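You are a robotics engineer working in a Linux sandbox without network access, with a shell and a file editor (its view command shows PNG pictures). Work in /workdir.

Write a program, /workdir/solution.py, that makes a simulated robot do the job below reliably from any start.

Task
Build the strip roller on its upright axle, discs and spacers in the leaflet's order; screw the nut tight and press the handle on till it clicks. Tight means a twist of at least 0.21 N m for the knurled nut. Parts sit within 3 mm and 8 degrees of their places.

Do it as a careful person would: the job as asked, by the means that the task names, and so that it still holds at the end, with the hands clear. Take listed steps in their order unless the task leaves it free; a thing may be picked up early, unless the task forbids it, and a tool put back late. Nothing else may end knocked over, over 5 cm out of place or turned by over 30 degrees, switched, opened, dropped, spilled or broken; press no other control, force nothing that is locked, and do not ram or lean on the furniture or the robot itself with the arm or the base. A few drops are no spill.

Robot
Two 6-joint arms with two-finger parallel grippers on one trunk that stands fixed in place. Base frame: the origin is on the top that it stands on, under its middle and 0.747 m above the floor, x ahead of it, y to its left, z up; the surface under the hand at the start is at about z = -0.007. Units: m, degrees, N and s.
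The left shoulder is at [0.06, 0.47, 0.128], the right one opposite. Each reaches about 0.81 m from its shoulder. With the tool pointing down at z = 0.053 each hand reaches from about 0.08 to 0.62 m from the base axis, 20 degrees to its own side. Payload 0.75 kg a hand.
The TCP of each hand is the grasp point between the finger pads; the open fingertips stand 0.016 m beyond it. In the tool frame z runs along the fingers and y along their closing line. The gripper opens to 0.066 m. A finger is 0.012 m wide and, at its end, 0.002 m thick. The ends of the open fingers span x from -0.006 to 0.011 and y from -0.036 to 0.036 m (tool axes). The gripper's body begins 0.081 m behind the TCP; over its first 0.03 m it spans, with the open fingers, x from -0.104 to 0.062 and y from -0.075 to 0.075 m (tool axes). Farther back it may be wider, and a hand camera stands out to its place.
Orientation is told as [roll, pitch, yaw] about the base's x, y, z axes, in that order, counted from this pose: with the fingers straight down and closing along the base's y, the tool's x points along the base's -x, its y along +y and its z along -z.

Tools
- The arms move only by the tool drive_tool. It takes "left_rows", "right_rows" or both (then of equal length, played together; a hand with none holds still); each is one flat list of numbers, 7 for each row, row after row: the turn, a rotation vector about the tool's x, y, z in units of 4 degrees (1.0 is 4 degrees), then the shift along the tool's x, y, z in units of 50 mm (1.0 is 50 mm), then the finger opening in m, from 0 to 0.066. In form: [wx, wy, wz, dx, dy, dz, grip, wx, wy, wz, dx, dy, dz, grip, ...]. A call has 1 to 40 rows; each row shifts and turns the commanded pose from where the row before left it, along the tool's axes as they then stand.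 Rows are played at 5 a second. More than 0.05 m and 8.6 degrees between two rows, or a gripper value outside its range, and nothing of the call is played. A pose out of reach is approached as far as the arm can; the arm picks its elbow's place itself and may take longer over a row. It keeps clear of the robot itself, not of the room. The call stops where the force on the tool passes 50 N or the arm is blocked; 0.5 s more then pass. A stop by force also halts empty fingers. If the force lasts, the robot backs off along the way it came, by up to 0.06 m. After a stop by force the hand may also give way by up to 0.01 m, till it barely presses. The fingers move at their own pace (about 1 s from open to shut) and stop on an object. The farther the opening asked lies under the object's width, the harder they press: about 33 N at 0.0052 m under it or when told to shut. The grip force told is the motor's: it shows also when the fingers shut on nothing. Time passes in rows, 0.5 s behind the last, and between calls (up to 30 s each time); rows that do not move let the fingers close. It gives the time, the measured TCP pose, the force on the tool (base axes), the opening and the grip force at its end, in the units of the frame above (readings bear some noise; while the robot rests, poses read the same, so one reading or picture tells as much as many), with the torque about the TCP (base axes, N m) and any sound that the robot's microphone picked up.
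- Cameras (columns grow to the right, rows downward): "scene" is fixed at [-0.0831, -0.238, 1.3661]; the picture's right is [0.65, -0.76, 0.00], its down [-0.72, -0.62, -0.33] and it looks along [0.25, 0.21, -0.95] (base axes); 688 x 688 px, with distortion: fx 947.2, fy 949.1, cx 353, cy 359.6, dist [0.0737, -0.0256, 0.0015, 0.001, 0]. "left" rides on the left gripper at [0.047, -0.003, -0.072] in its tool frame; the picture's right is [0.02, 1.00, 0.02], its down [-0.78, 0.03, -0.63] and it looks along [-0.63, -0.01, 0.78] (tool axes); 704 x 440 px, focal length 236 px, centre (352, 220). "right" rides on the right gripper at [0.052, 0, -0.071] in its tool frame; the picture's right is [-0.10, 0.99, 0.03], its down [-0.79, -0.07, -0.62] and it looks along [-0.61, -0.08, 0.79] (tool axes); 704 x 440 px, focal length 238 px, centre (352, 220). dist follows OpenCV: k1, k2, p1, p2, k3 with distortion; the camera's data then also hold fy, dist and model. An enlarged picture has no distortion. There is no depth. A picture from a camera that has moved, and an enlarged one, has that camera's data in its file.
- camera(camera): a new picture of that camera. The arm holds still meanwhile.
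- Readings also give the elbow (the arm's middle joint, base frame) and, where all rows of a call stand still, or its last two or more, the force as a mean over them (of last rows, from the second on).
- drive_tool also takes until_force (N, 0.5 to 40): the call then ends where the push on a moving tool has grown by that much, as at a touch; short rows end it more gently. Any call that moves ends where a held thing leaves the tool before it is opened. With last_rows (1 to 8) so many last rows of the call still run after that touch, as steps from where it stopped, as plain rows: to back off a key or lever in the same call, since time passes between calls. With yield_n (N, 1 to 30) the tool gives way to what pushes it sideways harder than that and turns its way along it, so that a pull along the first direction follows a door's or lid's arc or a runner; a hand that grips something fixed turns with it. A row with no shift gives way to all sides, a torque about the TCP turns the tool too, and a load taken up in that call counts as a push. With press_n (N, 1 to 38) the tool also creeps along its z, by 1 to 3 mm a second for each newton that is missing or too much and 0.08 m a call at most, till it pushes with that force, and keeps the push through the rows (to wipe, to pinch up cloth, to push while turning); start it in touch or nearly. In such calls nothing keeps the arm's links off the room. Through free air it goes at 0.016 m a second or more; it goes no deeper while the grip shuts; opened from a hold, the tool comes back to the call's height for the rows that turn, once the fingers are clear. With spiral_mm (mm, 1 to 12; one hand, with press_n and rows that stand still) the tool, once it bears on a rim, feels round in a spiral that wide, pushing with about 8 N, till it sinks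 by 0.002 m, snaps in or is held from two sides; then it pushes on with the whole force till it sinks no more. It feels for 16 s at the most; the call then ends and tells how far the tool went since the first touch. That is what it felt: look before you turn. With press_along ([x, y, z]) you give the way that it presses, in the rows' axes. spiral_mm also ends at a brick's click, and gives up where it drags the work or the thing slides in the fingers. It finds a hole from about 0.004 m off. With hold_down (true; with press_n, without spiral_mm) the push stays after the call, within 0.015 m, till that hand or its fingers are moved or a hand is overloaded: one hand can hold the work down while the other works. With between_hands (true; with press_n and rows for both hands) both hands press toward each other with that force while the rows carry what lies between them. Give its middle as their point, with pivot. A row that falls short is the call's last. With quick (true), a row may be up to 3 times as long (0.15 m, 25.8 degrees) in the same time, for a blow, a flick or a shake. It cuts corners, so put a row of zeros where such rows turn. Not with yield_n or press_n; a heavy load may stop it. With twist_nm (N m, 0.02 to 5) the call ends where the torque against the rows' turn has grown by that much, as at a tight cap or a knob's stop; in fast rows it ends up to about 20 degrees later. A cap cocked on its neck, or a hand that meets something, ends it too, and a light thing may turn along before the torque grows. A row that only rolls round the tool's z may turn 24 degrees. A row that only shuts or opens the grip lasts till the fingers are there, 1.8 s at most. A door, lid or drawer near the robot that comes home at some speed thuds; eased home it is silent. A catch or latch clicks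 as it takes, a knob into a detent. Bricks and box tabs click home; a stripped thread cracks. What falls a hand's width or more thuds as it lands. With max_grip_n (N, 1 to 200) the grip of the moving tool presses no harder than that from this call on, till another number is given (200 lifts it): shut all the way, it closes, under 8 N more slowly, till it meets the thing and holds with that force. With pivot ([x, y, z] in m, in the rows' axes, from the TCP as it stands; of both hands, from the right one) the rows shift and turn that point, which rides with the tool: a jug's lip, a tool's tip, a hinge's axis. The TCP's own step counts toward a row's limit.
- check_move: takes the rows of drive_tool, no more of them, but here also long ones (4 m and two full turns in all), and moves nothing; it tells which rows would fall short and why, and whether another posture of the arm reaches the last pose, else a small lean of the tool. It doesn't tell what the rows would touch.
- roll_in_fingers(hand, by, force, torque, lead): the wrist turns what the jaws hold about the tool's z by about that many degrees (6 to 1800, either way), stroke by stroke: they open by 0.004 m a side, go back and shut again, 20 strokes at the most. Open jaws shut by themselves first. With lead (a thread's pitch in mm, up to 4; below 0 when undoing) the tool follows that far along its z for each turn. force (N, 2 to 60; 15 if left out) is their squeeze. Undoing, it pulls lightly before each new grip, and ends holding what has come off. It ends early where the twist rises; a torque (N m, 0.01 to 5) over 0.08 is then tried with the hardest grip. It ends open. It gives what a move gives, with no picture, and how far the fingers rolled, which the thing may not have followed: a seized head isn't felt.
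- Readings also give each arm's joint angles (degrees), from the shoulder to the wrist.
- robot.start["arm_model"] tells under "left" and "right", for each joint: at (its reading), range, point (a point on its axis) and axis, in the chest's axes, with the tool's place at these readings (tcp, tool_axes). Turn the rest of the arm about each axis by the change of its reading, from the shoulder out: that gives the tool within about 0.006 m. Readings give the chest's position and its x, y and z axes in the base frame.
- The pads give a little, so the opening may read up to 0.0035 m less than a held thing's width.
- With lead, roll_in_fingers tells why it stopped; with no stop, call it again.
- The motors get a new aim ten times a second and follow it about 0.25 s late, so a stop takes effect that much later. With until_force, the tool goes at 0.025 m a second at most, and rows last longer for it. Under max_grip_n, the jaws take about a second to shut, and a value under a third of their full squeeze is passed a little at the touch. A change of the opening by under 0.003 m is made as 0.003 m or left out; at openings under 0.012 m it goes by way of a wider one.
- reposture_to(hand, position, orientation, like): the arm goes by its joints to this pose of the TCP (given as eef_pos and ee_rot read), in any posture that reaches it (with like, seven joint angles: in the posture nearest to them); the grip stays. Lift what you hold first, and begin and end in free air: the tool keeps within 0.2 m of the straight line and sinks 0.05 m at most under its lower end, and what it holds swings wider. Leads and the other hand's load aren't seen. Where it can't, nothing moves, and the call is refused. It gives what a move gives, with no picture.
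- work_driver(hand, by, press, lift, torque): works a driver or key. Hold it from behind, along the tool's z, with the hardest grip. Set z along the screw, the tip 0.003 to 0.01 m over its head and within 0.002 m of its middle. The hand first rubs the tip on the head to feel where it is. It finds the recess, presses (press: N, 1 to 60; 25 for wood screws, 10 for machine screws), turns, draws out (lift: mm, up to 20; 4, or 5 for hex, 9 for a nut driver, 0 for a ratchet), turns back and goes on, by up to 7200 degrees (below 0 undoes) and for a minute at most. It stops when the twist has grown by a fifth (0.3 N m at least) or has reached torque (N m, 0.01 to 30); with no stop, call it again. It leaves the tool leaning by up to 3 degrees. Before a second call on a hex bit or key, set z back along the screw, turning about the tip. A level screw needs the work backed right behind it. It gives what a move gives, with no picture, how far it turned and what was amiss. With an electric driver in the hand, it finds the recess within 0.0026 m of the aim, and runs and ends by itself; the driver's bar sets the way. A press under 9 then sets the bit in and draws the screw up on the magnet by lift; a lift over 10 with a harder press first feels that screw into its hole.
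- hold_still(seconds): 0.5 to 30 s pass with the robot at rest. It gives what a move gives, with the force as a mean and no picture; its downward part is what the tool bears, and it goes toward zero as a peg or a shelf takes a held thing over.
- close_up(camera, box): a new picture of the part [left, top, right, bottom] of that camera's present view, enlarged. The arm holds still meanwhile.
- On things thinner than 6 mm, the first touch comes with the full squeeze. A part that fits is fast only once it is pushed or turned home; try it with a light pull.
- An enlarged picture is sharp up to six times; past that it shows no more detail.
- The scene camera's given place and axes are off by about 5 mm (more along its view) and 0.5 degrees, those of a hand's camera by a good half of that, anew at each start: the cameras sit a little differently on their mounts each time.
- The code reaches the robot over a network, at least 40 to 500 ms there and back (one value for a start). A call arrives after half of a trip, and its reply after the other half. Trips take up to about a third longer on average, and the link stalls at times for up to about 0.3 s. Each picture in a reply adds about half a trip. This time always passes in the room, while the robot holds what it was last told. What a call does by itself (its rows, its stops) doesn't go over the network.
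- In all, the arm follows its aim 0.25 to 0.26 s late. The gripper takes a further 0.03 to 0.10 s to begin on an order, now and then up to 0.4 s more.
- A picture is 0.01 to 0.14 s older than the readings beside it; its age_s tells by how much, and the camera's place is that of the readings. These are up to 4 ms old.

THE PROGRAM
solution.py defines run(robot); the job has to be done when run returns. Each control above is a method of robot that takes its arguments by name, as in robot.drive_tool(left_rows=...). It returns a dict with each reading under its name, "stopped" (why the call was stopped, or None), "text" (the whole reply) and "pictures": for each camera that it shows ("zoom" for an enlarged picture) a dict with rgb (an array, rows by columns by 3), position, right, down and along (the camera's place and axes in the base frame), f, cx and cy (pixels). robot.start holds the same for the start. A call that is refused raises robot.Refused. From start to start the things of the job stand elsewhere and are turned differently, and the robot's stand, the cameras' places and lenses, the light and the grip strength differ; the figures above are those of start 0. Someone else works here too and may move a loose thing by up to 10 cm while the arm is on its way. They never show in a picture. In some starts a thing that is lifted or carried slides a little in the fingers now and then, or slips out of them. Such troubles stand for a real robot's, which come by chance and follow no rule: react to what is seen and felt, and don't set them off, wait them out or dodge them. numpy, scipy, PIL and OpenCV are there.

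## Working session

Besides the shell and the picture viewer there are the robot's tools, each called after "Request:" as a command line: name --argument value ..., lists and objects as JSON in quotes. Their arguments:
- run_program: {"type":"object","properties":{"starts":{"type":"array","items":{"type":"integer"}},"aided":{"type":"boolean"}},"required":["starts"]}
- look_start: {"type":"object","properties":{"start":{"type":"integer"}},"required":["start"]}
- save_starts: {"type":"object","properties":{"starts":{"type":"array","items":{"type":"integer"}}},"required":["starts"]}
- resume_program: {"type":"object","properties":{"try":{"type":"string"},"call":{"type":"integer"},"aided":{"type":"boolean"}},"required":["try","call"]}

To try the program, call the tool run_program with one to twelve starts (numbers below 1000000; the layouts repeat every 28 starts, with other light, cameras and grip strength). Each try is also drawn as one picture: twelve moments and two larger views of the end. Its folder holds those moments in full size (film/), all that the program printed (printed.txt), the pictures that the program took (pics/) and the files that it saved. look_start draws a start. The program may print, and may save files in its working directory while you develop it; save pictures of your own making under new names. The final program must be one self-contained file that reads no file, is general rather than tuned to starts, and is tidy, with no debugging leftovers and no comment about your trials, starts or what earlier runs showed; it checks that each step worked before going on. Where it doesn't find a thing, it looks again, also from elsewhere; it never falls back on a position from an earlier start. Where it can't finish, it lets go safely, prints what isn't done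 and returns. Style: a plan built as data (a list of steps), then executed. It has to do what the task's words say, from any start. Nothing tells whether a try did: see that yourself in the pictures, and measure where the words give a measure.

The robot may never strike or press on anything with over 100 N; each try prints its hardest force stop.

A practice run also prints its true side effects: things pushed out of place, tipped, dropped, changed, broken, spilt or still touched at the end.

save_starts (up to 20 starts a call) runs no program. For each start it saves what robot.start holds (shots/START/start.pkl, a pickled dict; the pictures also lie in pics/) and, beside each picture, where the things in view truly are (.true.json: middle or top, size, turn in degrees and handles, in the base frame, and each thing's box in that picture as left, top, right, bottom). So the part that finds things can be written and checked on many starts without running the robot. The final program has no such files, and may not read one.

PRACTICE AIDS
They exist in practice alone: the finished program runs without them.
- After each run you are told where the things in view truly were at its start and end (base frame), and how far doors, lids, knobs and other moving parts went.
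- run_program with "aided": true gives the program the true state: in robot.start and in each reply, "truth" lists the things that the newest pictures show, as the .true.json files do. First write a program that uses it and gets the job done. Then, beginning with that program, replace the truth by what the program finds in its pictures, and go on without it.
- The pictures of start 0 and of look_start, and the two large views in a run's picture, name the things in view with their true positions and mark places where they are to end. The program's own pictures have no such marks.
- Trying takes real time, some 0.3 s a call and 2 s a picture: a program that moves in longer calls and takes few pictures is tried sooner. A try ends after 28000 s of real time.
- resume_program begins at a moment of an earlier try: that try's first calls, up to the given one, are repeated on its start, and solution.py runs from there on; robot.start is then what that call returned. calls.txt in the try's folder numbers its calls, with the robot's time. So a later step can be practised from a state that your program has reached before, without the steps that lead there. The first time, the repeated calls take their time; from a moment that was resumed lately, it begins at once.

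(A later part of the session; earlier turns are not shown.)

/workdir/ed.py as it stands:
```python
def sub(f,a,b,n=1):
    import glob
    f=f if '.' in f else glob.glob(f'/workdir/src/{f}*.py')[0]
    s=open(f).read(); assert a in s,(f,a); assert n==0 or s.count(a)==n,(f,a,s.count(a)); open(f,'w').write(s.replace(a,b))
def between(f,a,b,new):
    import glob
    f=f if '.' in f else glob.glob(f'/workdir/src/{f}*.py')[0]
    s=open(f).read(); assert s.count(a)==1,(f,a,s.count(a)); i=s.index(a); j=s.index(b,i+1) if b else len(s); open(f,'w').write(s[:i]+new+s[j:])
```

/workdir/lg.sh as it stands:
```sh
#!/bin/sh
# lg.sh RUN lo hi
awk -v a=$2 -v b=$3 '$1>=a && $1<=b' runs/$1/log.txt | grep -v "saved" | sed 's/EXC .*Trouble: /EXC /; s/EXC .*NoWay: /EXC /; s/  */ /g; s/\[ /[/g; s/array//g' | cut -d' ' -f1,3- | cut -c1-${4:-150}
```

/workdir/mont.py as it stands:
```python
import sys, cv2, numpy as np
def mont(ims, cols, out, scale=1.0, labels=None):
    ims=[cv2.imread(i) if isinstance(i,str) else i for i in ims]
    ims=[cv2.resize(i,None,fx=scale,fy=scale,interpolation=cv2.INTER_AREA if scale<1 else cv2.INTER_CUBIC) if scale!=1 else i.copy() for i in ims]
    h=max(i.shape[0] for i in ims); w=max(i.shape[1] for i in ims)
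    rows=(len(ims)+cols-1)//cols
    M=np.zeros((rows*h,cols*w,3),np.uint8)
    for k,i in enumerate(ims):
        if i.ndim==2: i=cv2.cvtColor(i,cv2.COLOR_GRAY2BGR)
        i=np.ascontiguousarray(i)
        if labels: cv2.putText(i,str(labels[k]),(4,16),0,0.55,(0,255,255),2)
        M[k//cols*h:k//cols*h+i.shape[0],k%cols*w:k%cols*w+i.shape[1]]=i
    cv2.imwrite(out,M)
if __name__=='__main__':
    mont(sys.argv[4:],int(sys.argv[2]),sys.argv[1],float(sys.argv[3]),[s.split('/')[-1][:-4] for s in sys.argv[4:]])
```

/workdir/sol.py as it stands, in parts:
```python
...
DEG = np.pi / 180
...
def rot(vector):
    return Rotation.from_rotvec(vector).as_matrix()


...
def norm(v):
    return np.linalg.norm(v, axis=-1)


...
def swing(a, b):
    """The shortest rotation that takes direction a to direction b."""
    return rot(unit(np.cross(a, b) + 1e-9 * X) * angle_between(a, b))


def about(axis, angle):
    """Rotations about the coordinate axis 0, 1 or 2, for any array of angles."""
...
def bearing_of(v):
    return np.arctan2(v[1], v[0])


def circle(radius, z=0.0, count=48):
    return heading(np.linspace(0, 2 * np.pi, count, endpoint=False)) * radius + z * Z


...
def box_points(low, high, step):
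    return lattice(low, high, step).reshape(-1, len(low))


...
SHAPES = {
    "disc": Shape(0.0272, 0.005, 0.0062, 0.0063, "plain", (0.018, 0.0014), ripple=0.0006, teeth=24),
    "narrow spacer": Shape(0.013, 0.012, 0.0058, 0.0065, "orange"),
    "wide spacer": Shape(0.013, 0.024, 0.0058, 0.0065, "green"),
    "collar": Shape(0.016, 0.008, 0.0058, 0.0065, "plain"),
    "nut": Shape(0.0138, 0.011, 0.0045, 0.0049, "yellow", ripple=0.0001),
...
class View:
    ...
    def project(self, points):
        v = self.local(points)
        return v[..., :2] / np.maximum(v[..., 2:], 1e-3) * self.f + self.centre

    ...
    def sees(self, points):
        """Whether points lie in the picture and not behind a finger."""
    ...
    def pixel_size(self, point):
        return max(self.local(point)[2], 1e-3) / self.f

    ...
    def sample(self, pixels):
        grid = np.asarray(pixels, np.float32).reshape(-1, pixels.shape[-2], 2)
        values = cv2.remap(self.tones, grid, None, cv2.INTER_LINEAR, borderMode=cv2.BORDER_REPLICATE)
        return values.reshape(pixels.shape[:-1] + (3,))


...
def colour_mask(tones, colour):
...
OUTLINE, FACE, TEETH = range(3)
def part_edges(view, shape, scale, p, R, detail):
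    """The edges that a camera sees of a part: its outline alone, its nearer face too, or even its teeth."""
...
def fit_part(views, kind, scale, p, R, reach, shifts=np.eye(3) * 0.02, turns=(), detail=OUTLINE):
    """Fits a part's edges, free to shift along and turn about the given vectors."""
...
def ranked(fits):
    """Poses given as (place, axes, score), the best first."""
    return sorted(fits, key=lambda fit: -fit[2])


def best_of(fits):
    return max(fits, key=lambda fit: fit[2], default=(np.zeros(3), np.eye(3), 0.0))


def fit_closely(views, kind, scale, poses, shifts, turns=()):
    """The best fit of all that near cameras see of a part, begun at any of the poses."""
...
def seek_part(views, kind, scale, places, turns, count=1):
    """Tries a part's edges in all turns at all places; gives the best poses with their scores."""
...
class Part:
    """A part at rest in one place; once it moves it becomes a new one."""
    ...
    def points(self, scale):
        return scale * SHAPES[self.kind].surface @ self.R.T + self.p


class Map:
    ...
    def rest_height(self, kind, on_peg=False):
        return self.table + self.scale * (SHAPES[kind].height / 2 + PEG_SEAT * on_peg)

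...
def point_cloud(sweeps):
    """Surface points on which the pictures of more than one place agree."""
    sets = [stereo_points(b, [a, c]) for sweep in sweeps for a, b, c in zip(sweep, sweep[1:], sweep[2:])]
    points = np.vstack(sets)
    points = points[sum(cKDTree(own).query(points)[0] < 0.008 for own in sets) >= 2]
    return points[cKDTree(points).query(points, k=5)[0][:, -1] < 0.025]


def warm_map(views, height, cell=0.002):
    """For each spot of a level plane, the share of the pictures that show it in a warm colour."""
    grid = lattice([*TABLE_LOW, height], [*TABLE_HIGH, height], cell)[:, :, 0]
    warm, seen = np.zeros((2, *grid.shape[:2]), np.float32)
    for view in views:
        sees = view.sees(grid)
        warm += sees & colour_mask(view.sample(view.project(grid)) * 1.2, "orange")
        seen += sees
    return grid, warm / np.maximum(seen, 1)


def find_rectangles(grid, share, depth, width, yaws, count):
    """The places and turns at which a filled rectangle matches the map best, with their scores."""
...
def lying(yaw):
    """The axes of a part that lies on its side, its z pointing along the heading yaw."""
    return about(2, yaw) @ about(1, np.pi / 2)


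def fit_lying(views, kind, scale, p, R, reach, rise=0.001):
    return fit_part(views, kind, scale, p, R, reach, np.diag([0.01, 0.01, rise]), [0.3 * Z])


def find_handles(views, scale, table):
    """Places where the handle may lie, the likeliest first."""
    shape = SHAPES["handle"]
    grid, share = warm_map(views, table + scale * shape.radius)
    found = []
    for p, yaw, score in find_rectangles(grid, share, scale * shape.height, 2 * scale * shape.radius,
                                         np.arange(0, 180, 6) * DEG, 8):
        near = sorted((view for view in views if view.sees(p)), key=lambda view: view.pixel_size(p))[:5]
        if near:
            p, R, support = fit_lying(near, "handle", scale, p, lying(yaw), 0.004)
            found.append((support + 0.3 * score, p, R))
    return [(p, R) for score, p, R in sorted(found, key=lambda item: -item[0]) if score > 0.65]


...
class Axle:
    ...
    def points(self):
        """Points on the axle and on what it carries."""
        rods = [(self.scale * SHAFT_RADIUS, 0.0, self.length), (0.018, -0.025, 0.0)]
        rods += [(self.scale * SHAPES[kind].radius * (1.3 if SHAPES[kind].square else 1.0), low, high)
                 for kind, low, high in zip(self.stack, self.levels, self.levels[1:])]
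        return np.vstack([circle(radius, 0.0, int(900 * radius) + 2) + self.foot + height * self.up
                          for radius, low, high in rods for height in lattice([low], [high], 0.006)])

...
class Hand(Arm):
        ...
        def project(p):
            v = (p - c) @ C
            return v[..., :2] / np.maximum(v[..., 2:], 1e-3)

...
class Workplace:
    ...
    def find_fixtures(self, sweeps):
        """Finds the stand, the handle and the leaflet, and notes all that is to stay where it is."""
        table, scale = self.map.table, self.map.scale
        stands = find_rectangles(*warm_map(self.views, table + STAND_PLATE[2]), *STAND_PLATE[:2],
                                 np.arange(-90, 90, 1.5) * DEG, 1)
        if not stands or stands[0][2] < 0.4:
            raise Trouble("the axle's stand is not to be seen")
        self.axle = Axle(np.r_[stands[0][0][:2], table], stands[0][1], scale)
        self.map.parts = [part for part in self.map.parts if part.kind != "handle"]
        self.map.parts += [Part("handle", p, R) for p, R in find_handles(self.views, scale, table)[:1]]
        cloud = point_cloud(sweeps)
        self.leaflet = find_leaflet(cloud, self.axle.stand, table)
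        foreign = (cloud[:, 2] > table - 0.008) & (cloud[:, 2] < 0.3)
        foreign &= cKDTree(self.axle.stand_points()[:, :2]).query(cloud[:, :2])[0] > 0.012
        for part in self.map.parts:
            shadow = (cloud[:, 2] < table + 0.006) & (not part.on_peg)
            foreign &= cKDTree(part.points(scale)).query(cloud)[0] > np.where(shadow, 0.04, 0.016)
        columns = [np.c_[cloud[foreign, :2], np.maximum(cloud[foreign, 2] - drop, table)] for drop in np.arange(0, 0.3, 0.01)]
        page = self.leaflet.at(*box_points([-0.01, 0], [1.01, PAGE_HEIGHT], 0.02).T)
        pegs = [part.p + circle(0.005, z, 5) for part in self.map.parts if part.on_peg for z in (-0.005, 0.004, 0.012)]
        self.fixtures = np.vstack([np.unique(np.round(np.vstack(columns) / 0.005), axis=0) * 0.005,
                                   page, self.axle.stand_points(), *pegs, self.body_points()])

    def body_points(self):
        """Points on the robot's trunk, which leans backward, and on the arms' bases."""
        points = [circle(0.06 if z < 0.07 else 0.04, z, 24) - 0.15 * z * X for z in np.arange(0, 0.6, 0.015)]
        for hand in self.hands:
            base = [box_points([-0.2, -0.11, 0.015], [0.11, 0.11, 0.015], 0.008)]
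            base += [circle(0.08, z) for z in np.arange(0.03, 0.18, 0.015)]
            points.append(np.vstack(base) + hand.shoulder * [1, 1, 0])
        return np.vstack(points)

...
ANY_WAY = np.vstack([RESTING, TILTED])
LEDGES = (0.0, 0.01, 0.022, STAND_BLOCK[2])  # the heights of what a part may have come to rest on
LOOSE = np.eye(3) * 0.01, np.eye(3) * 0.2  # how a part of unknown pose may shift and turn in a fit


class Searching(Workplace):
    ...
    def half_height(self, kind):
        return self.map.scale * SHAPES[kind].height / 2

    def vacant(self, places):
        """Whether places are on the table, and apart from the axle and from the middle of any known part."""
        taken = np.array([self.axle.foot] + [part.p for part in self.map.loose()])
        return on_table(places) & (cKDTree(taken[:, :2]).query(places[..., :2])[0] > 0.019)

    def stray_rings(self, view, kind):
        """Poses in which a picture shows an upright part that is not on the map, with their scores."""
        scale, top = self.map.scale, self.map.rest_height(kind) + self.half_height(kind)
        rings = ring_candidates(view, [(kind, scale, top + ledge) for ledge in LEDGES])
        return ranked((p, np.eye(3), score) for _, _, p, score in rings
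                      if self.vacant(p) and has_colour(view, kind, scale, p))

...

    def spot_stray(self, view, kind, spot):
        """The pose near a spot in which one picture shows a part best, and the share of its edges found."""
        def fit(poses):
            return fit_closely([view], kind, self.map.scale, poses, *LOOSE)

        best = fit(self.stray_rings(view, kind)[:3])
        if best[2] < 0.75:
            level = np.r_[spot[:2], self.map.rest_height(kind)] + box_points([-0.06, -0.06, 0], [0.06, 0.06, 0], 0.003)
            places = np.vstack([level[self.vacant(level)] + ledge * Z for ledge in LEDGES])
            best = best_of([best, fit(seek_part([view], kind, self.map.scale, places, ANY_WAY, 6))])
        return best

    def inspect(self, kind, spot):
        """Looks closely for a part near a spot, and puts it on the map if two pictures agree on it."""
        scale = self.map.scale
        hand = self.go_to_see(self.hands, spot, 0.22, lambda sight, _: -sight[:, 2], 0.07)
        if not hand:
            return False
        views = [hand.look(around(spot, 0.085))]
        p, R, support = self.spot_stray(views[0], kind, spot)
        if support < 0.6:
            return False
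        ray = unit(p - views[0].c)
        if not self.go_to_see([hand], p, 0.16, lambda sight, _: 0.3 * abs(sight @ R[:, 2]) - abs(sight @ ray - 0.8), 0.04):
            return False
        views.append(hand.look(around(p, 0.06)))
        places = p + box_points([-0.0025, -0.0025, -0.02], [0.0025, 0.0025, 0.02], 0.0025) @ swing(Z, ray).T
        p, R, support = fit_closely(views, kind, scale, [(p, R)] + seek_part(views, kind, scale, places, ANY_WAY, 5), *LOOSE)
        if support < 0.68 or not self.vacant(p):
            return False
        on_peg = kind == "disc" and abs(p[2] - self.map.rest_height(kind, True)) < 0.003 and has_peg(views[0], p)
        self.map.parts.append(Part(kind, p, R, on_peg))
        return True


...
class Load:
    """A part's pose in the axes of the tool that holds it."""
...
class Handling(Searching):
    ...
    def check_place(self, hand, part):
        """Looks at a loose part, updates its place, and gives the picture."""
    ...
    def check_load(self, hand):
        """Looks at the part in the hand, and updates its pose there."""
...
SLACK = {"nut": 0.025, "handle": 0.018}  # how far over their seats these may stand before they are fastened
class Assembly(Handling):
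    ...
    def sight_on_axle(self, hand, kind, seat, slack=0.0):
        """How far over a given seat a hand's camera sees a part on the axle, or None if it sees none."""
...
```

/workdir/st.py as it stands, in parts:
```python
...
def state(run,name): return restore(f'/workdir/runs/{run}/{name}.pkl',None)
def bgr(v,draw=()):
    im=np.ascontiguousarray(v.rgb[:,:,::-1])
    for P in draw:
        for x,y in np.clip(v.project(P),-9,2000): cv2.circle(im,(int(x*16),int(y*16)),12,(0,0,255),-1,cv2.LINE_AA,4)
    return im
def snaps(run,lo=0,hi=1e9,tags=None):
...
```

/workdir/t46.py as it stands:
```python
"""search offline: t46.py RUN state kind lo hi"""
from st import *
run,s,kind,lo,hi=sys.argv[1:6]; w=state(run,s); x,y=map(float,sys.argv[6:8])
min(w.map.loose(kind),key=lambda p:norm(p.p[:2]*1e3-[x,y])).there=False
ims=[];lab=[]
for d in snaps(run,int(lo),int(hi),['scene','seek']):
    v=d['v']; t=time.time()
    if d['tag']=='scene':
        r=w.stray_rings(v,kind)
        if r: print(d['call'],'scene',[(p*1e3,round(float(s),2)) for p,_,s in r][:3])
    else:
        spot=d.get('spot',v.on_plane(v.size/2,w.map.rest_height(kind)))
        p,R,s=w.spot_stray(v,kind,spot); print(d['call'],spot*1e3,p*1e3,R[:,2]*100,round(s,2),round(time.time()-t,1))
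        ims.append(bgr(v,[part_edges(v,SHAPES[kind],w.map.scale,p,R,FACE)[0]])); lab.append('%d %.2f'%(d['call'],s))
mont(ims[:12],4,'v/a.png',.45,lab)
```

View /workdir/v/a.png

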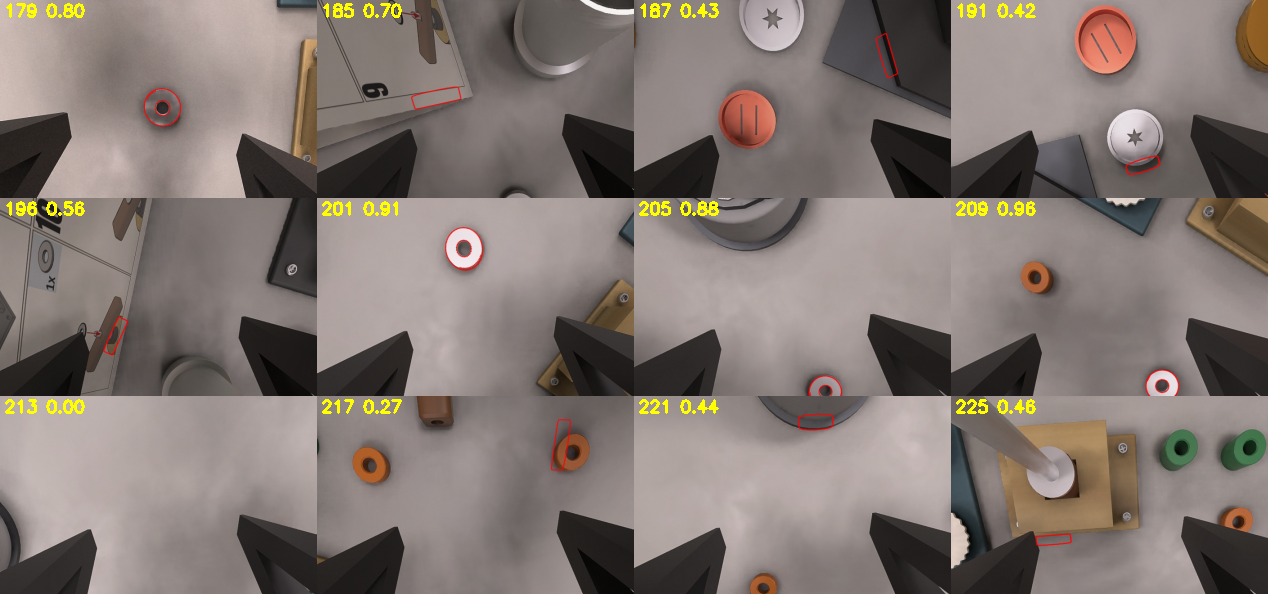

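```bash
cd /workdir && export OMP_NUM_THREADS=1 OPENBLAS_NUM_THREADS=1 && cat > t48.py <<'E'
from st import *
np.set_printoptions(precision=2)
ims=[]
for run in sys.argv[1:]:
    w=state(run,'s0'); views=w.views; scale,table=w.map.scale,w.map.table; shape=SHAPES['handle']
    grid,share=warm_map(views,table+scale*shape.radius); out=[]
    for p,yaw,score in find_rectangles(grid,share,scale*shape.height,2*scale*shape.radius,np.arange(0,180,6)*DEG,8):
        near=sorted((v for v in views if v.sees(p)),key=lambda v:v.pixel_size(p))[:5]
        p,R,s=fit_lying(near,'handle',scale,p,lying(yaw),.004); out.append((round(s+.3*score,2).item(),round(s,2).item(),(p[:2]*1e3).round().tolist(),p,near))
    out.sort(key=lambda o:-o[0]); p=np.array([.408,-.224,.009]) if '62' in run else out[0][3]
    near=sorted((v for v in views if v.sees(p)),key=lambda v:v.pixel_size(p))
    T=np.array([np.median(v.sample(v.project(p+circle(.004,0,8))),0) for v in near])
    print(run,[o[:3] for o in out[:2]],'tone',np.median(T,0),'share',colour_mask(T*1.2,'orange').mean().round(2))
    if '62' in run:
        for v in near[:8]:
            im=bgr(v); x,y=v.project(p).astype(int); ims.append(cv2.copyMakeBorder(im,100,100,100,100,0)[y:y+200,x:x+200])
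        print(T[:8].T, [o[:3] for o in out])
mont(ims,4,'v/a.png',1.2,['']*8)
E
python3 t48.py 019_start{56,57,58,59,60,61,62,63,64,65,66,67}
```

```text
019_start56 [(1.22, 0.95, [225.0, -4.0]), (0.56, 0.43, [312.0, 3.0])] tone [4.64 0.24 0.31] share 1.0
019_start57 [(1.25, 0.98, [270.0, -140.0]), (0.57, 0.39, [231.0, -477.0])] tone [4.56 0.28 0.48] share 1.0
019_start58 [(1.22, 0.97, [233.0, -59.0]), (0.58, 0.46, [384.0, 148.0])] tone [4.54 0.38 0.32] share 1.0
019_start59 [(1.2, 0.93, [245.0, -114.0]), (0.51, 0.38, [316.0, 4.0])] tone [4.44 0.37 0.32] share 1.0
019_start60 [(1.22, 0.94, [231.0, 115.0]), (0.65, 0.52, [387.0, 156.0])] tone [4.72 0.29 0.19] share 1.0
019_start61 [(1.25, 1.0, [193.0, -362.0]), (0.61, 0.48, [332.0, -40.0])] tone [4.67 0.34 0.29] share 1.0
019_start62 [(0.63, 0.46, [409.0, -222.0]), (0.39, 0.23, [287.0, -411.0])] tone [4.3 0.4 0.4] share 0.83
[[ 3.5   3.5   3.56  3.53  4.36  4.33  4.38  4.26]
 [-0.01 -0.   -0.    0.    0.42  0.41  0.43  0.44]
 [-0.02 -0.01 -0.02 -0.02  0.44  0.45  0.45  0.49]] [(0.63, 0.46, [409.0, -222.0]), (0.39, 0.23, [287.0, -411.0]), (0.35, 0.18, [405.0, -437.0]), (0.26, 0.13, [312.0, -345.0]), (0.25, 0.12, [240.0, -12.0]), (0.25, 0.12, [240.0, -10.0]), (0.25, 0.12, [240.0, -8.0]), (0.25, 0.12, [240.0, -6.0])]
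019_start63 [(1.16, 0.91, [347.0, -222.0]), (0.6, 0.47, [365.0, 86.0])] tone [4.25 0.4  0.46] share 1.0
019_start64 [(1.07, 0.85, [506.0, 67.0]), (0.65, 0.52, [375.0, -94.0])] tone [4.33 0.26 0.36] share 1.0
019_start65 [(1.19, 0.95, [323.0, -166.0]), (0.36, 0.21, [424.0, -419.0])] tone [4.39 0.43 0.32] share 1.0
019_start66 [(1.05, 0.83, [390.0, -74.0]), (0.34, 0.2, [269.0, -322.0])] tone [4.29 0.29 0.21] share 0.97
019_start67 [(1.2, 0.94, [332.0, -141.0]), (0.54, 0.42, [314.0, -50.0])] tone [4.44 0.4  0.37] share 1.0
```

View /workdir/v/a.png

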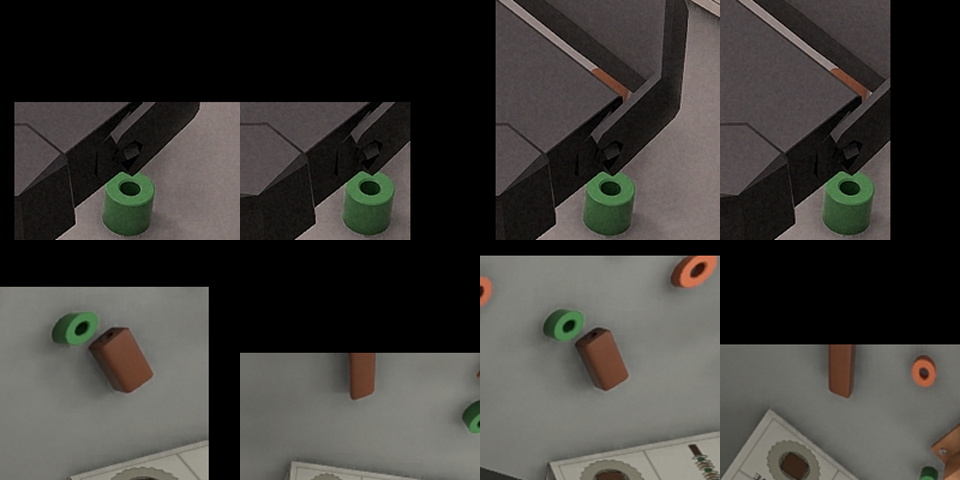

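```bash
cd /workdir && export OMP_NUM_THREADS=1 OPENBLAS_NUM_THREADS=1 && python3 - <<'E'
from ed import *
sub('p4','''        near = sorted((view for view in views if view.sees(p)), key=lambda view: view.pixel_size(p))[:5]
''','''        near = [view for view in views if view.sees(p) and is_warm(view, p[None])[0]]
        near = sorted(near, key=lambda view: view.pixel_size(p))[:6]
''')
sub('p4','if score > 0.65]','if score > 0.8]')
sub('p4','''def warm_map(''','''def is_warm(view, points):
    return colour_mask(view.sample(view.project(points)) * 1.2, "orange")


def warm_map(''')
sub('p4','''sees & colour_mask(view.sample(view.project(grid)) * 1.2, "orange")''','sees & is_warm(view, grid)')
sub('p4','''    points = points[sum(cKDTree(own).query(points)[0] < 0.008 for own in sets) >= 2]
    return points[cKDTree(points).query(points, k=5)[0][:, -1] < 0.025]
''','''    return without_strays(points[sum(cKDTree(own).query(points)[0] < 0.008 for own in sets) >= 2])


def without_strays(points):
    return points[cKDTree(points).query(points, k=5)[0][:, -1] < 0.025]
''')
sub('p6','''        columns = [np.c_[cloud[foreign, :2], np.maximum(cloud[foreign, 2] - drop, table)] for drop in np.arange(0, 0.3, 0.01)]
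''','''        cloud = without_strays(cloud[foreign])
        columns = [np.c_[cloud[:, :2], np.maximum(cloud[:, 2] - drop, table)] for drop in np.arange(0, 0.3, 0.01)]
''')
between('p7','    def spot_stray(','    def inspect(','''    def fit_stray(self, views, kind, poses):
        """The best fit begun at any of the poses. A part is taken to lie level unless it clearly does not."""
        p, R, support = fit_closely(views, kind, self.map.scale, poses, np.eye(3) * 0.01, np.eye(3) * 0.2)
        level = np.eye(3) if abs(R[2, 2]) > 0.7 else lying(bearing_of(R[:, 2]))
        resting = fit_closely(views, kind, self.map.scale, [(p, level)] * bool(poses), np.eye(3) * 0.01, [0.2 * Z])
        p, R, support = resting if resting[2] > support - 0.08 else (p, R, support)
        return p, R, support * (Part(kind, p, R).points(self.map.scale)[:, 2].min() > self.map.table - 0.012)

    def spot_stray(self, view, kind, spot):
        """The pose near a spot in which one picture shows a part best, and the share of its edges found."""
        best = self.fit_stray([view], kind, self.stray_rings(view, kind)[:3])
        if best[2] < 0.75:
            level = np.r_[spot[:2], self.map.rest_height(kind)] + box_points([-0.06, -0.06, 0], [0.06, 0.06, 0], 0.003)
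            places = np.vstack([level[self.vacant(level)] + ledge * Z for ledge in LEDGES])
            poses = seek_part([view], kind, self.map.scale, places, ANY_WAY, 6)
            best = best_of([best, self.fit_stray([view], kind, poses)])
        return best

''')
sub('p7','fit_closely(views, kind, scale, [(p, R)] + seek_part(views, kind, scale, places, ANY_WAY, 5), *LOOSE)','self.fit_stray(views, kind, [(p, R)] + seek_part(views, kind, scale, places, ANY_WAY, 5))')
sub('p7','LOOSE = np.eye(3) * 0.01, np.eye(3) * 0.2  # how a part of unknown pose may shift and turn in a fit\n','')
sub('p6','box_points([-0.2, -0.11, 0.015], [0.11, 0.11, 0.015], 0.008)','box_points([-0.2, -0.102, 0.01], [0.102, 0.102, 0.01], 0.008)')
E
cat > t47.py <<'E'
from st import *
w=state('019_start61','s0'); V=w.views
c=np.array([.15,-.38,0]); P=w.body_points(); P=P[(norm(P-c)<.25)]; P=P[(P[:,2]>.02)|(P[:,0]>.158)|(P[:,1]>-.372)]
vs=sorted((v for v in V if v.sees(c)),key=lambda v:v.pixel_size(c))
mont([bgr(v,[P])[:440] for v in (vs[0],vs[4])],2,'v/a.png',.8,['']*4)
E
python3 t47.py; python3 t46.py 019_start57 s0 collar 179 210 177 80 >/dev/null; python3 t47.py
```

```text
(no output)
```

View /workdir/v/a.png

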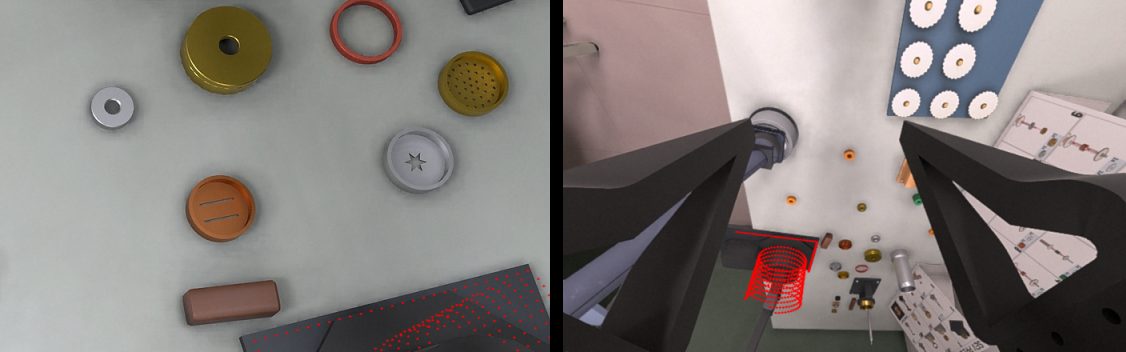

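```bash
cd /workdir && export OMP_NUM_THREADS=1 OPENBLAS_NUM_THREADS=1 && python3 - <<'E'
from ed import *
sub('p6','box_points([-0.2, -0.102, 0.01], [0.102, 0.102, 0.01], 0.008)','box_points([-0.2, -0.103, 0.005], [0.105, 0.103, 0.005], 0.008)')
E
cat > t49.py <<'E'
"""regression of check_load / sight_on_axle / check_place on logged snaps"""
from st import *
import re,collections
out=[]
G['say']=lambda *a:out.append(a)
S=collections.defaultdict(list)
for run in sys.argv[1:]:
    w=state(run,'s1'); logs={}
    for l in open(f'runs/{run}/log.txt'):
        m=re.match(r'(\d+) \d+s +(load|seat|place) (.*)',l)
        if m: logs[int(m[1])]=[float(x) for x in re.findall(r'-?\d+\.\d*',m[3])]
    for d in snaps(run,tags=['load','seat','place']):
        v,k,L=d['v'],d['kind'],logs[d['call']]; out.clear()
        hand=types.SimpleNamespace(look=lambda P=None:v,pose=v.tool,opening=0,width=.06)
        if d['tag']=='load':
            tcp,A=v.tool; p=d['p']-A@L[:3]*1e-3; R=rot(-A@L[3:6]*DEG)@d['R']
            hand.load=Load(k,d['scale'],A.T@(p-tcp),A.T@R); w.check_load(hand); o=out[0]; sup,old=o[3],L[6]; odd=norm(o[1])>3.5 or norm(o[2])>6
        elif d['tag']=='seat':
            seat=d['p']-np.array(L[:3])*1e-3-w.half_height(k)*w.axle.up
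            r=w.sight_on_axle(hand,k,seat,SLACK.get(k,0)*(abs(L[2])>2)); o=out[0]; sup,old=o[2],L[3]; odd=r is None or abs(o[1][2]-L[2])>1.5
        else:
            part=Part(k,d['p']-np.array(L[:3])*1e-3,d['R'])
            with contextlib.suppress(Trouble): w.check_place(hand,part)
            o=out[0]; sup,old=o[2],L[3]; odd=norm(o[1])>3
        S[d['tag'],k[:4]].append(sup)
        if odd or sup<.68: print(run[-2:],d['call'],k[:4],*[round(x,2) if isinstance(x,float) else x for x in o[:4]],'was',L[:3],old,flush=True)
print({k:np.percentile(v,[10,50]).round(2).tolist() for k,v in sorted(S.items())})
E
python3 t49.py 019_start{56,58,59,61,62} > a.out 2>&1 & python3 t49.py 019_start{63,64,65,66,67} > b.out 2>&1; wait; cat a.out b.out | sed 's/  */ /g; s/\[ /[/g'
```

```text
56 229 wide load [0. 0.1 2.3] [0.5 8.4 -0.3] 0.73 was [0.0, 0.0, -0.0] 1.0
56 232 wide load [0.2 0.1 1.9] [0.4 8.5 -0.2] 0.7 was [0.0, 0.0, -0.0] 0.99
56 363 disc load [-0.6 0.1 1.1] [0.5 -7. -0.4] 0.8 was [0.1, 0.0, 0.2] 0.88
56 385 wide load [0.7 0. 1.3] [0.1 9.1 -0.1] 0.72 was [0.2, 0.0, -0.2] 0.99
56 391 wide load [0.3 0.1 2.1] [0.7 8.9 -0.5] 0.7 was [-0.0, 0.0, 0.1] 0.98
56 395 wide load [0.5 0.1 1.3] [-0.1 9.3 0. ] 0.71 was [0.0, -0.0, -0.1] 1.0
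58 188 coll seat [0.1 -0.4 -0.7] 0.69 0.0 was [-0.1, -0.1, -3.1] 0.46
58 190 coll seat [-0.2 -0.2 -0.5] 0.83 0.0 was [0.0, -0.1, -3.5] 0.47
58 192 coll seat [0.2 -0.1 -0.6] 0.82 0.0 was [-0.0, 0.0, -3.4] 0.46
58 194 coll seat [0. -0.2 -0.6] 0.77 0.0 was [-0.0, -0.1, -3.5] 0.42
59 180 coll load [-0.5 -0.2 3.4] [0.4 4.3 -0.4] 0.6 was [0.4, 0.0, 1.1] 0.64
59 185 coll seat [-0.2 -0.1 -0.9] 0.76 0.0 was [-0.1, 0.0, -3.7] 0.48
59 187 coll seat [0.2 -0.3 -0.9] 0.8 0.0 was [0.0, -0.2, -3.7] 0.42
59 189 coll seat [0.3 -0.2 -0.7] 0.81 0.0 was [-0.0, -0.1, -3.5] 0.43
61 185 coll seat [-0.4 -0. -1. ] 0.73 0.0 was [-0.1, 0.1, -3.3] 0.51
61 507 disc load [-7.8 0.6 -0.1] [-0.4 -52.8 -1.4] 0.9 was [-1.3, 0.4, 1.6] 0.97
61 511 disc load [-0.3 0.4 0.9] [0.1 3.7 -2.3] 0.28 was [-0.2, 0.1, 0.2] 0.94
61 517 disc seat [0. 0. -2.] 0.0 0.0 was [0.0, 0.0, -2.0] 0.0
61 519 disc seat [2.6 1.5 -2.4] 0.18 0.0 was [0.0, 0.0, -1.7] 0.25
61 521 disc seat [-1.5 -0.4 3.6] 0.23 0.0 was [-0.0, 0.0, -1.8] 0.39
61 523 disc seat [-1.3 0.4 -4. ] 0.25 0.0 was [-0.0, 0.0, -1.7] 0.29
61 525 disc seat [-2.7 1.6 -2.1] 0.18 0.0 was [0.0, 0.0, -2.3] 0.33
61 527 disc seat [2.2 -0.2 -6.3] 0.28 0.0 was [-0.0, -0.0, -2.4] 0.41
61 552 disc load [0.5 0.2 -0.5] [-0.2 0. 0.1] 0.67 was [1.2, 0.2, -1.1] 0.77
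61 573 disc seat [-0.9 0.6 4.9] 0.83 0.0 was [-0.0, 0.0, 3.1] 0.88
61 602 disc place [4.6 5.7 0. ] 0.15 was [10.5, 6.3, -0.0] 0.41
62 186 coll seat [0.2 -1.3 0.1] 0.74 0.0 was [0.1, -0.0, -3.9] 0.31
62 441 disc load [3.6 0.5 -2.2] [-0. 0.1 0. ] 0.94 was [1.3, -0.2, 0.5] 0.89
62 447 disc load [2.2 0.7 -2.7] [0.3 -4.3 -0.3] 0.84 was [2.2, 0.5, -2.0] 0.88
62 548 disc place [-2.5 -4.4 0.5] 0.96 was [-2.3, -3.9, -0.1] 0.94
{('load', 'coll'): [0.85, 0.91], ('load', 'disc'): [0.78, 0.87], ('load', 'hand'): [0.96, 0.98], ('load', 'narr'): [0.95, 0.97], ('load', 'nut'): [0.88, 0.94], ('load', 'wide'): [0.72, 0.95], ('place', 'coll'): [0.78, 0.93], ('place', 'disc'): [0.95, 0.97], ('place', 'hand'): [0.95, 1.0], ('place', 'narr'): [0.93, 0.98], ('place', 'nut'): [0.94, 0.97], ('place', 'wide'): [0.87, 0.94], ('seat', 'coll'): [0.74, 0.81], ('seat', 'disc'): [0.25, 0.83], ('seat', 'hand'): [0.99, 1.0], ('seat', 'narr'): [0.81, 0.85], ('seat', 'nut'): [0.88, 0.95], ('seat', 'wide'): [0.76, 0.81]}
63 159 coll place [13.4 4.8 0. ] 0.06 was [13.5, 9.4, 0.0] 0.08
63 536 disc load [2.2 0.2 -3. ] [0.4 0.2 -0.3] 0.98 was [2.0, 0.2, -2.3] 0.94
63 753 hand seat [0.1 1.2 2.7] 0.96 0.67 was [-0.0, 0.0, -0.5] 0.72
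64 186 coll seat [0.1 0.1 -0.3] 0.76 0.0 was [0.0, 0.0, -2.7] 0.44
64 360 disc load [1.8 -0.1 -3.3] [0.1 -0.1 -0.1] 0.96 was [1.1, -0.0, -2.0] 0.96
64 465 disc load [1.9 -0.1 -3.6] [0.1 -0.2 -0.1] 0.99 was [1.0, -0.3, -2.0] 0.99
65 240 wide load [1.2 -0. 3.5] [0.1 -0.3 -0. ] 0.94 was [1.2, -0.0, 3.5] 0.96
65 288 narr load [-0.5 -0.5 3.1] [-0.6 5.3 0.3] 0.66 was [0.1, -0.3, -0.3] 0.98
65 316 disc load [2.6 0. -3.1] [0. -0.1 -0. ] 0.9 was [1.8, -0.0, -1.4] 0.88
65 484 disc place [4.8 1.4 0.9] 0.99 was [4.0, 0.6, -0.1] 0.91
65 491 disc place [4. 4.3 1.2] 0.99 was [3.8, 3.3, 0.0] 0.91
65 502 disc load [2.4 0. -3.3] [-0. -0. 0.] 0.84 was [2.0, 0.0, -2.2] 0.94
65 613 nut load [2.1 -0. 3.6] [-0.4 2.7 0.3] 0.99 was [2.1, 0.0, 3.5] 1.0
66 591 coll load [-3.3 -0. -2.4] [-0.2 -0.4 0.1] 0.94 was [-3.5, -0.0, -2.0] 0.96
66 785 hand seat [-0.3 0.2 2.7] 1.0 0.1 was [0.1, 0.0, -2.5] 0.9
67 191 coll seat [-1.1 -0. -0.8] 0.81 0.0 was [-0.1, 0.0, -3.8] 0.35
67 229 disc seat [-1.2 1.2 1.1] 0.85 0.0 was [-0.1, -0.0, -0.4] 0.82
{('load', 'coll'): [0.79, 0.91], ('load', 'disc'): [0.85, 0.92], ('load', 'hand'): [0.93, 0.99], ('load', 'narr'): [0.95, 0.97], ('load', 'nut'): [0.86, 0.97], ('load', 'wide'): [0.93, 0.95], ('place', 'coll'): [0.87, 0.94], ('place', 'disc'): [0.93, 0.96], ('place', 'hand'): [0.84, 0.97], ('place', 'narr'): [0.93, 0.98], ('place', 'nut'): [0.85, 0.99], ('place', 'wide'): [0.88, 0.92], ('seat', 'coll'): [0.79, 0.83], ('seat', 'disc'): [0.82, 0.86], ('seat', 'hand'): [0.97, 0.99], ('seat', 'narr'): [0.81, 0.84], ('seat', 'nut'): [0.91, 0.96], ('seat', 'wide'): [0.78, 0.81]}
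```

```bash
cd /workdir && export OMP_NUM_THREADS=1 OPENBLAS_NUM_THREADS=1 && python3 - <<'E'
from ed import *
between('p2','def fit_closely(','def seek_part','''def fit_closely(views, kind, scale, poses, shifts, turns=()):
    """The best fit of all that near cameras see of a part, begun at any of the poses."""
    fits = [fit_part(views, kind, scale, p, R, 0.003, shifts, turns, detail)
            for p, R, *_ in poses for detail in (OUTLINE, FACE)]
    if not SHAPES[kind].teeth or not fits:
        return best_of(fit_part(views, kind, scale, p, R, 0.001, shifts, turns, FACE) for p, R, _ in fits)
    spins = about(2, np.arange(4) / 4 * 2 * np.pi / SHAPES[kind].teeth)
    for reach, count in ((0.0022, 6), (0.0015, 2)):
        fits = [fit_part(views, kind, scale, p, R @ spin, reach, shifts, [*turns, 0.05 * R[:, 2]], TEETH)
                for p, R, _ in ranked(fits)[:count] for spin in spins]
    (p, spun, support), R = best_of(fits), poses[0][1]
    return p, swing(R[:, 2], spun[:, 2]) @ R, support


''')
E
python3 t49.py 019_start{56,59,62} > a.out 2>&1 & python3 t49.py 019_start{65,66,57} > b.out 2>&1; wait; cat a.out b.out | sed 's/  */ /g; s/\[ /[/g' | grep -v "coll seat" | cut -c1-200;  ./lg.sh 019_start65 478 505 100;  ./lg.sh 019_start65 296 318 100; grep -A2 "pick disc" runs/019_start65/log.txt | grep place | sed 's/  */ /g' | cut -d' ' -f1,4- | tr '\n' ';'
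```

```text
56 229 wide load [0.2 0.1 2. ] [0.4 8.6 -0.3] 0.71 was [0.0, 0.0, -0.0] 1.0
56 232 wide load [0.4 0.1 1.7] [0.3 8.7 -0.3] 0.69 was [0.0, 0.0, -0.0] 0.99
56 363 disc load [-0.6 0. 1.1] [0.5 -7. -0.3] 0.79 was [0.1, 0.0, 0.2] 0.88
56 391 wide load [-0.2 0.1 2. ] [0.8 6. -0.7] 0.78 was [-0.0, 0.0, 0.1] 0.98
56 395 wide load [0.2 0.1 1.2] [0.1 6.7 -0.1] 0.74 was [0.0, -0.0, -0.1] 1.0
59 180 coll load [-0.5 -0.2 3.3] [0.6 4.3 -0.5] 0.61 was [0.4, 0.0, 1.1] 0.64
62 441 disc load [3.6 0.5 -2.1] [-0. 0.1 0. ] 0.94 was [1.3, -0.2, 0.5] 0.89
62 447 disc load [2.2 0.7 -2.7] [0.4 -4.3 -0.3] 0.84 was [2.2, 0.5, -2.0] 0.88
62 548 disc place [-2.5 -4.4 0.5] 0.96 was [-2.3, -3.9, -0.1] 0.94
{('load', 'coll'): [0.88, 0.91], ('load', 'disc'): [0.8, 0.9], ('load', 'hand'): [0.96, 0.98], ('load', 'narr'): [0.94, 0.97], ('load', 'nut'): [0.9, 0.97], ('load', 'wide'): [0.73, 0.94], ('place', '
65 240 wide load [1.2 -0. 3.5] [0.1 -0.3 -0. ] 0.94 was [1.2, -0.0, 3.5] 0.96
65 316 disc load [2.6 0. -3.1] [0. -0.1 -0. ] 0.9 was [1.8, -0.0, -1.4] 0.88
65 370 disc load [1.7 0.1 -3.1] [0. -0.1 -0. ] 1.0 was [1.8, -0.0, -3.0] 0.96
65 484 disc place [4.8 1.4 0.9] 0.99 was [4.0, 0.6, -0.1] 0.91
65 491 disc place [4. 4.3 1.2] 0.99 was [3.8, 3.3, 0.0] 0.91
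65 502 disc load [2.4 0. -3.3] [-0. -0. 0.] 0.84 was [2.0, 0.0, -2.2] 0.94
65 613 nut load [2. -0. 3.6] [-0.4 2.7 0.3] 0.99 was [2.1, 0.0, 3.5] 1.0
66 591 coll load [-3.3 -0. -2.4] [-0.2 -0.4 0.1] 0.94 was [-3.5, -0.0, -2.0] 0.96
66 785 hand seat [-0.3 0.2 2.7] 1.0 0.15 was [0.1, 0.0, -2.5] 0.9
57 407 coll load [0.8 -0. 1.7] [-1. 7.9 1. ] 0.58 was [0.2, -0.0, 1.5] 0.64
57 410 coll load [-1.1 -0.3 2.3] [0.6 -0.6 -0.7] 0.55 was [0.1, 0.0, -0.2] 0.67
57 536 disc load [1.1 0.2 -1. ] [0.3 -2.5 -0.2] 0.55 was [0.9, 0.3, -1.1] 0.85
57 784 coll place [5.1 0.4 -0. ] 0.36 was [8.1, -0.3, 0.0] 0.29
57 1057 coll place [0.4 0.1 -0.2] 0.53 was [0.2, 0.1, -0.0] 0.59
57 1061 coll place [-0.1 -0.3 0.2] 0.47 was [-0.1, -0.3, -0.0] 0.5
57 1099 coll place [0.3 -3.1 -0.3] 0.53 was [0.3, -3.0, -0.2] 0.8
57 1103 coll place [0.5 -1.2 0.4] 0.45 was [1.0, -2.3, 0.2] 0.56
57 1107 coll load [4.4 0.2 -4.5] [-0.3 -11.5 0.2] 0.86 was [-0.3, 0.0, 0.2] 0.62
57 1113 coll load [1.7 -0.2 0. ] [-0.3 -5.8 -0. ] 0.6 was [1.7, -0.2, 0.1] 0.81
57 1121 coll load [3.8 0.4 -4. ] [-0.1 -6.3 0. ] 0.9 was [3.6, 0.3, -3.2] 0.93
57 1314 hand seat [-0.6 1. 2.6] 1.0 3.98 was [-0.0, 0.0, -0.7] 0.84
{('load', 'coll'): [0.6, 0.9], ('load', 'disc'): [0.85, 0.92], ('load', 'hand'): [0.94, 0.99], ('load', 'narr'): [0.96, 0.98], ('load', 'nut'): [0.91, 0.97], ('load', 'wide'): [0.92, 0.95], ('place', 
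481 place [-4. -1.3 -0.2] 0.91
481 at [-0.2 0.3 -0.9] [-7.9 1.2 3.2]
481 EXC the fingers did not get around the disc
482 pick disc [319.1 268.4 10.6] left 230.0 45.0 16.5
484 place [4. 0.6 -0.1] 0.91
488 place [-3.4 -3.3 -0.2] 0.95
488 at [-0.4 0.2 -0.2] [1.3 -0.3 3.7]
488 EXC the fingers did not get around the disc
489 pick disc [319.8 265.6 10.3] left 260.0 40.0 16.11
491 place [3.8 3.3 0. ] 0.91
498 place [-0. -2.6 -0.3] 0.92
498 at [-1.1 0.4 0.1] [-2.3 -0.7 -6.1]
502 load [2. 0. -2.2] [0.1 2.4 -0.1] 0.94 54.3
297 lower [2. -0.8 -1.4] [7.5 9.2 3.7] [-0. -0.7 0.4 -0.3 0. 0.5]
298 load [-0. -0. 0.] [0. -0.1 -0. ] 1.0 24.7
299 lower 108.1 [1.1 -0.7 0.3] [1. 2. 3.5] [0.5 0.5 0.6 -0.3 -0.4 0.3]
302 seat [-0.3 0.3 0.2] 0.88 0.0
302 pick disc [435.1 138.1 11. ] left 40.0 45.0 15.75
305 place [-0.8 -0.8 -0.2] 0.89
312 place [3.4 1.4 0.1] 0.89
312 at [0.6 -0.5 -0.1] [2.2 -2. 0.1]
316 load [1.8 -0. -1.4] [0.1 2.5 -0.1] 0.88 55.1
193 [-0.5 -0.5 -0.1] 0.93;200 [ 0.6 -0.1 -0.3] 0.94;250 [-0.5 -0.8 -0. ] 0.91;254 [ 0.6 0.4 -0.3] 0.98;305 [-0.8 -0.8 -0.2] 0.89;312 [3.4 1.4 0.1] 0.89;362 [-0.5 -0.5 -0.2] 0.9;366 [-0.9 2.6 -0.3] 0.93;419 [-0.9 -1. -0.1] 0.94;429 [ 0.6 1. -0.4] 0.9;477 [-0.8 0.2 -0.1] 0.89;481 [-4. -1.3 -0.2] 0.91;484 [ 4. 0.6 -0.1] 0.91;488 [-3.4 -3.3 -0.2] 0.95;491 [3.8 3.3 0. ] 0.91;498 [-0. -2.6 -0.3] 0.92;546 [-0.1 0. -0. ] 0.9;554 [ 1.9 1. -0.3] 0.93;
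```

```bash
cd /workdir && export OMP_NUM_THREADS=1 OPENBLAS_NUM_THREADS=1 && cat > t50.py <<'E'
from st import *
ims=[];lab=[]
for a in sys.argv[1:]:
    s,c=a.split(':'); run=s if '_' in s else f'019_start{s}'
    for d in snaps(run,int(c),int(c),['load','place','seat','seek','found']):
        v=d['v']; ims.append(bgr(v,[part_edges(v,SHAPES[d['kind']],d['scale'],d['p'],d['R'],FACE)[0][::2]])); lab.append(a)
mont(ims,3,'v/a.png',.6,lab)
E
python3 t50.py 56:229 56:363 59:180 57:407 57:536 57:1057 57:1061 57:1107 57:1113
```

```text
(no output)
```

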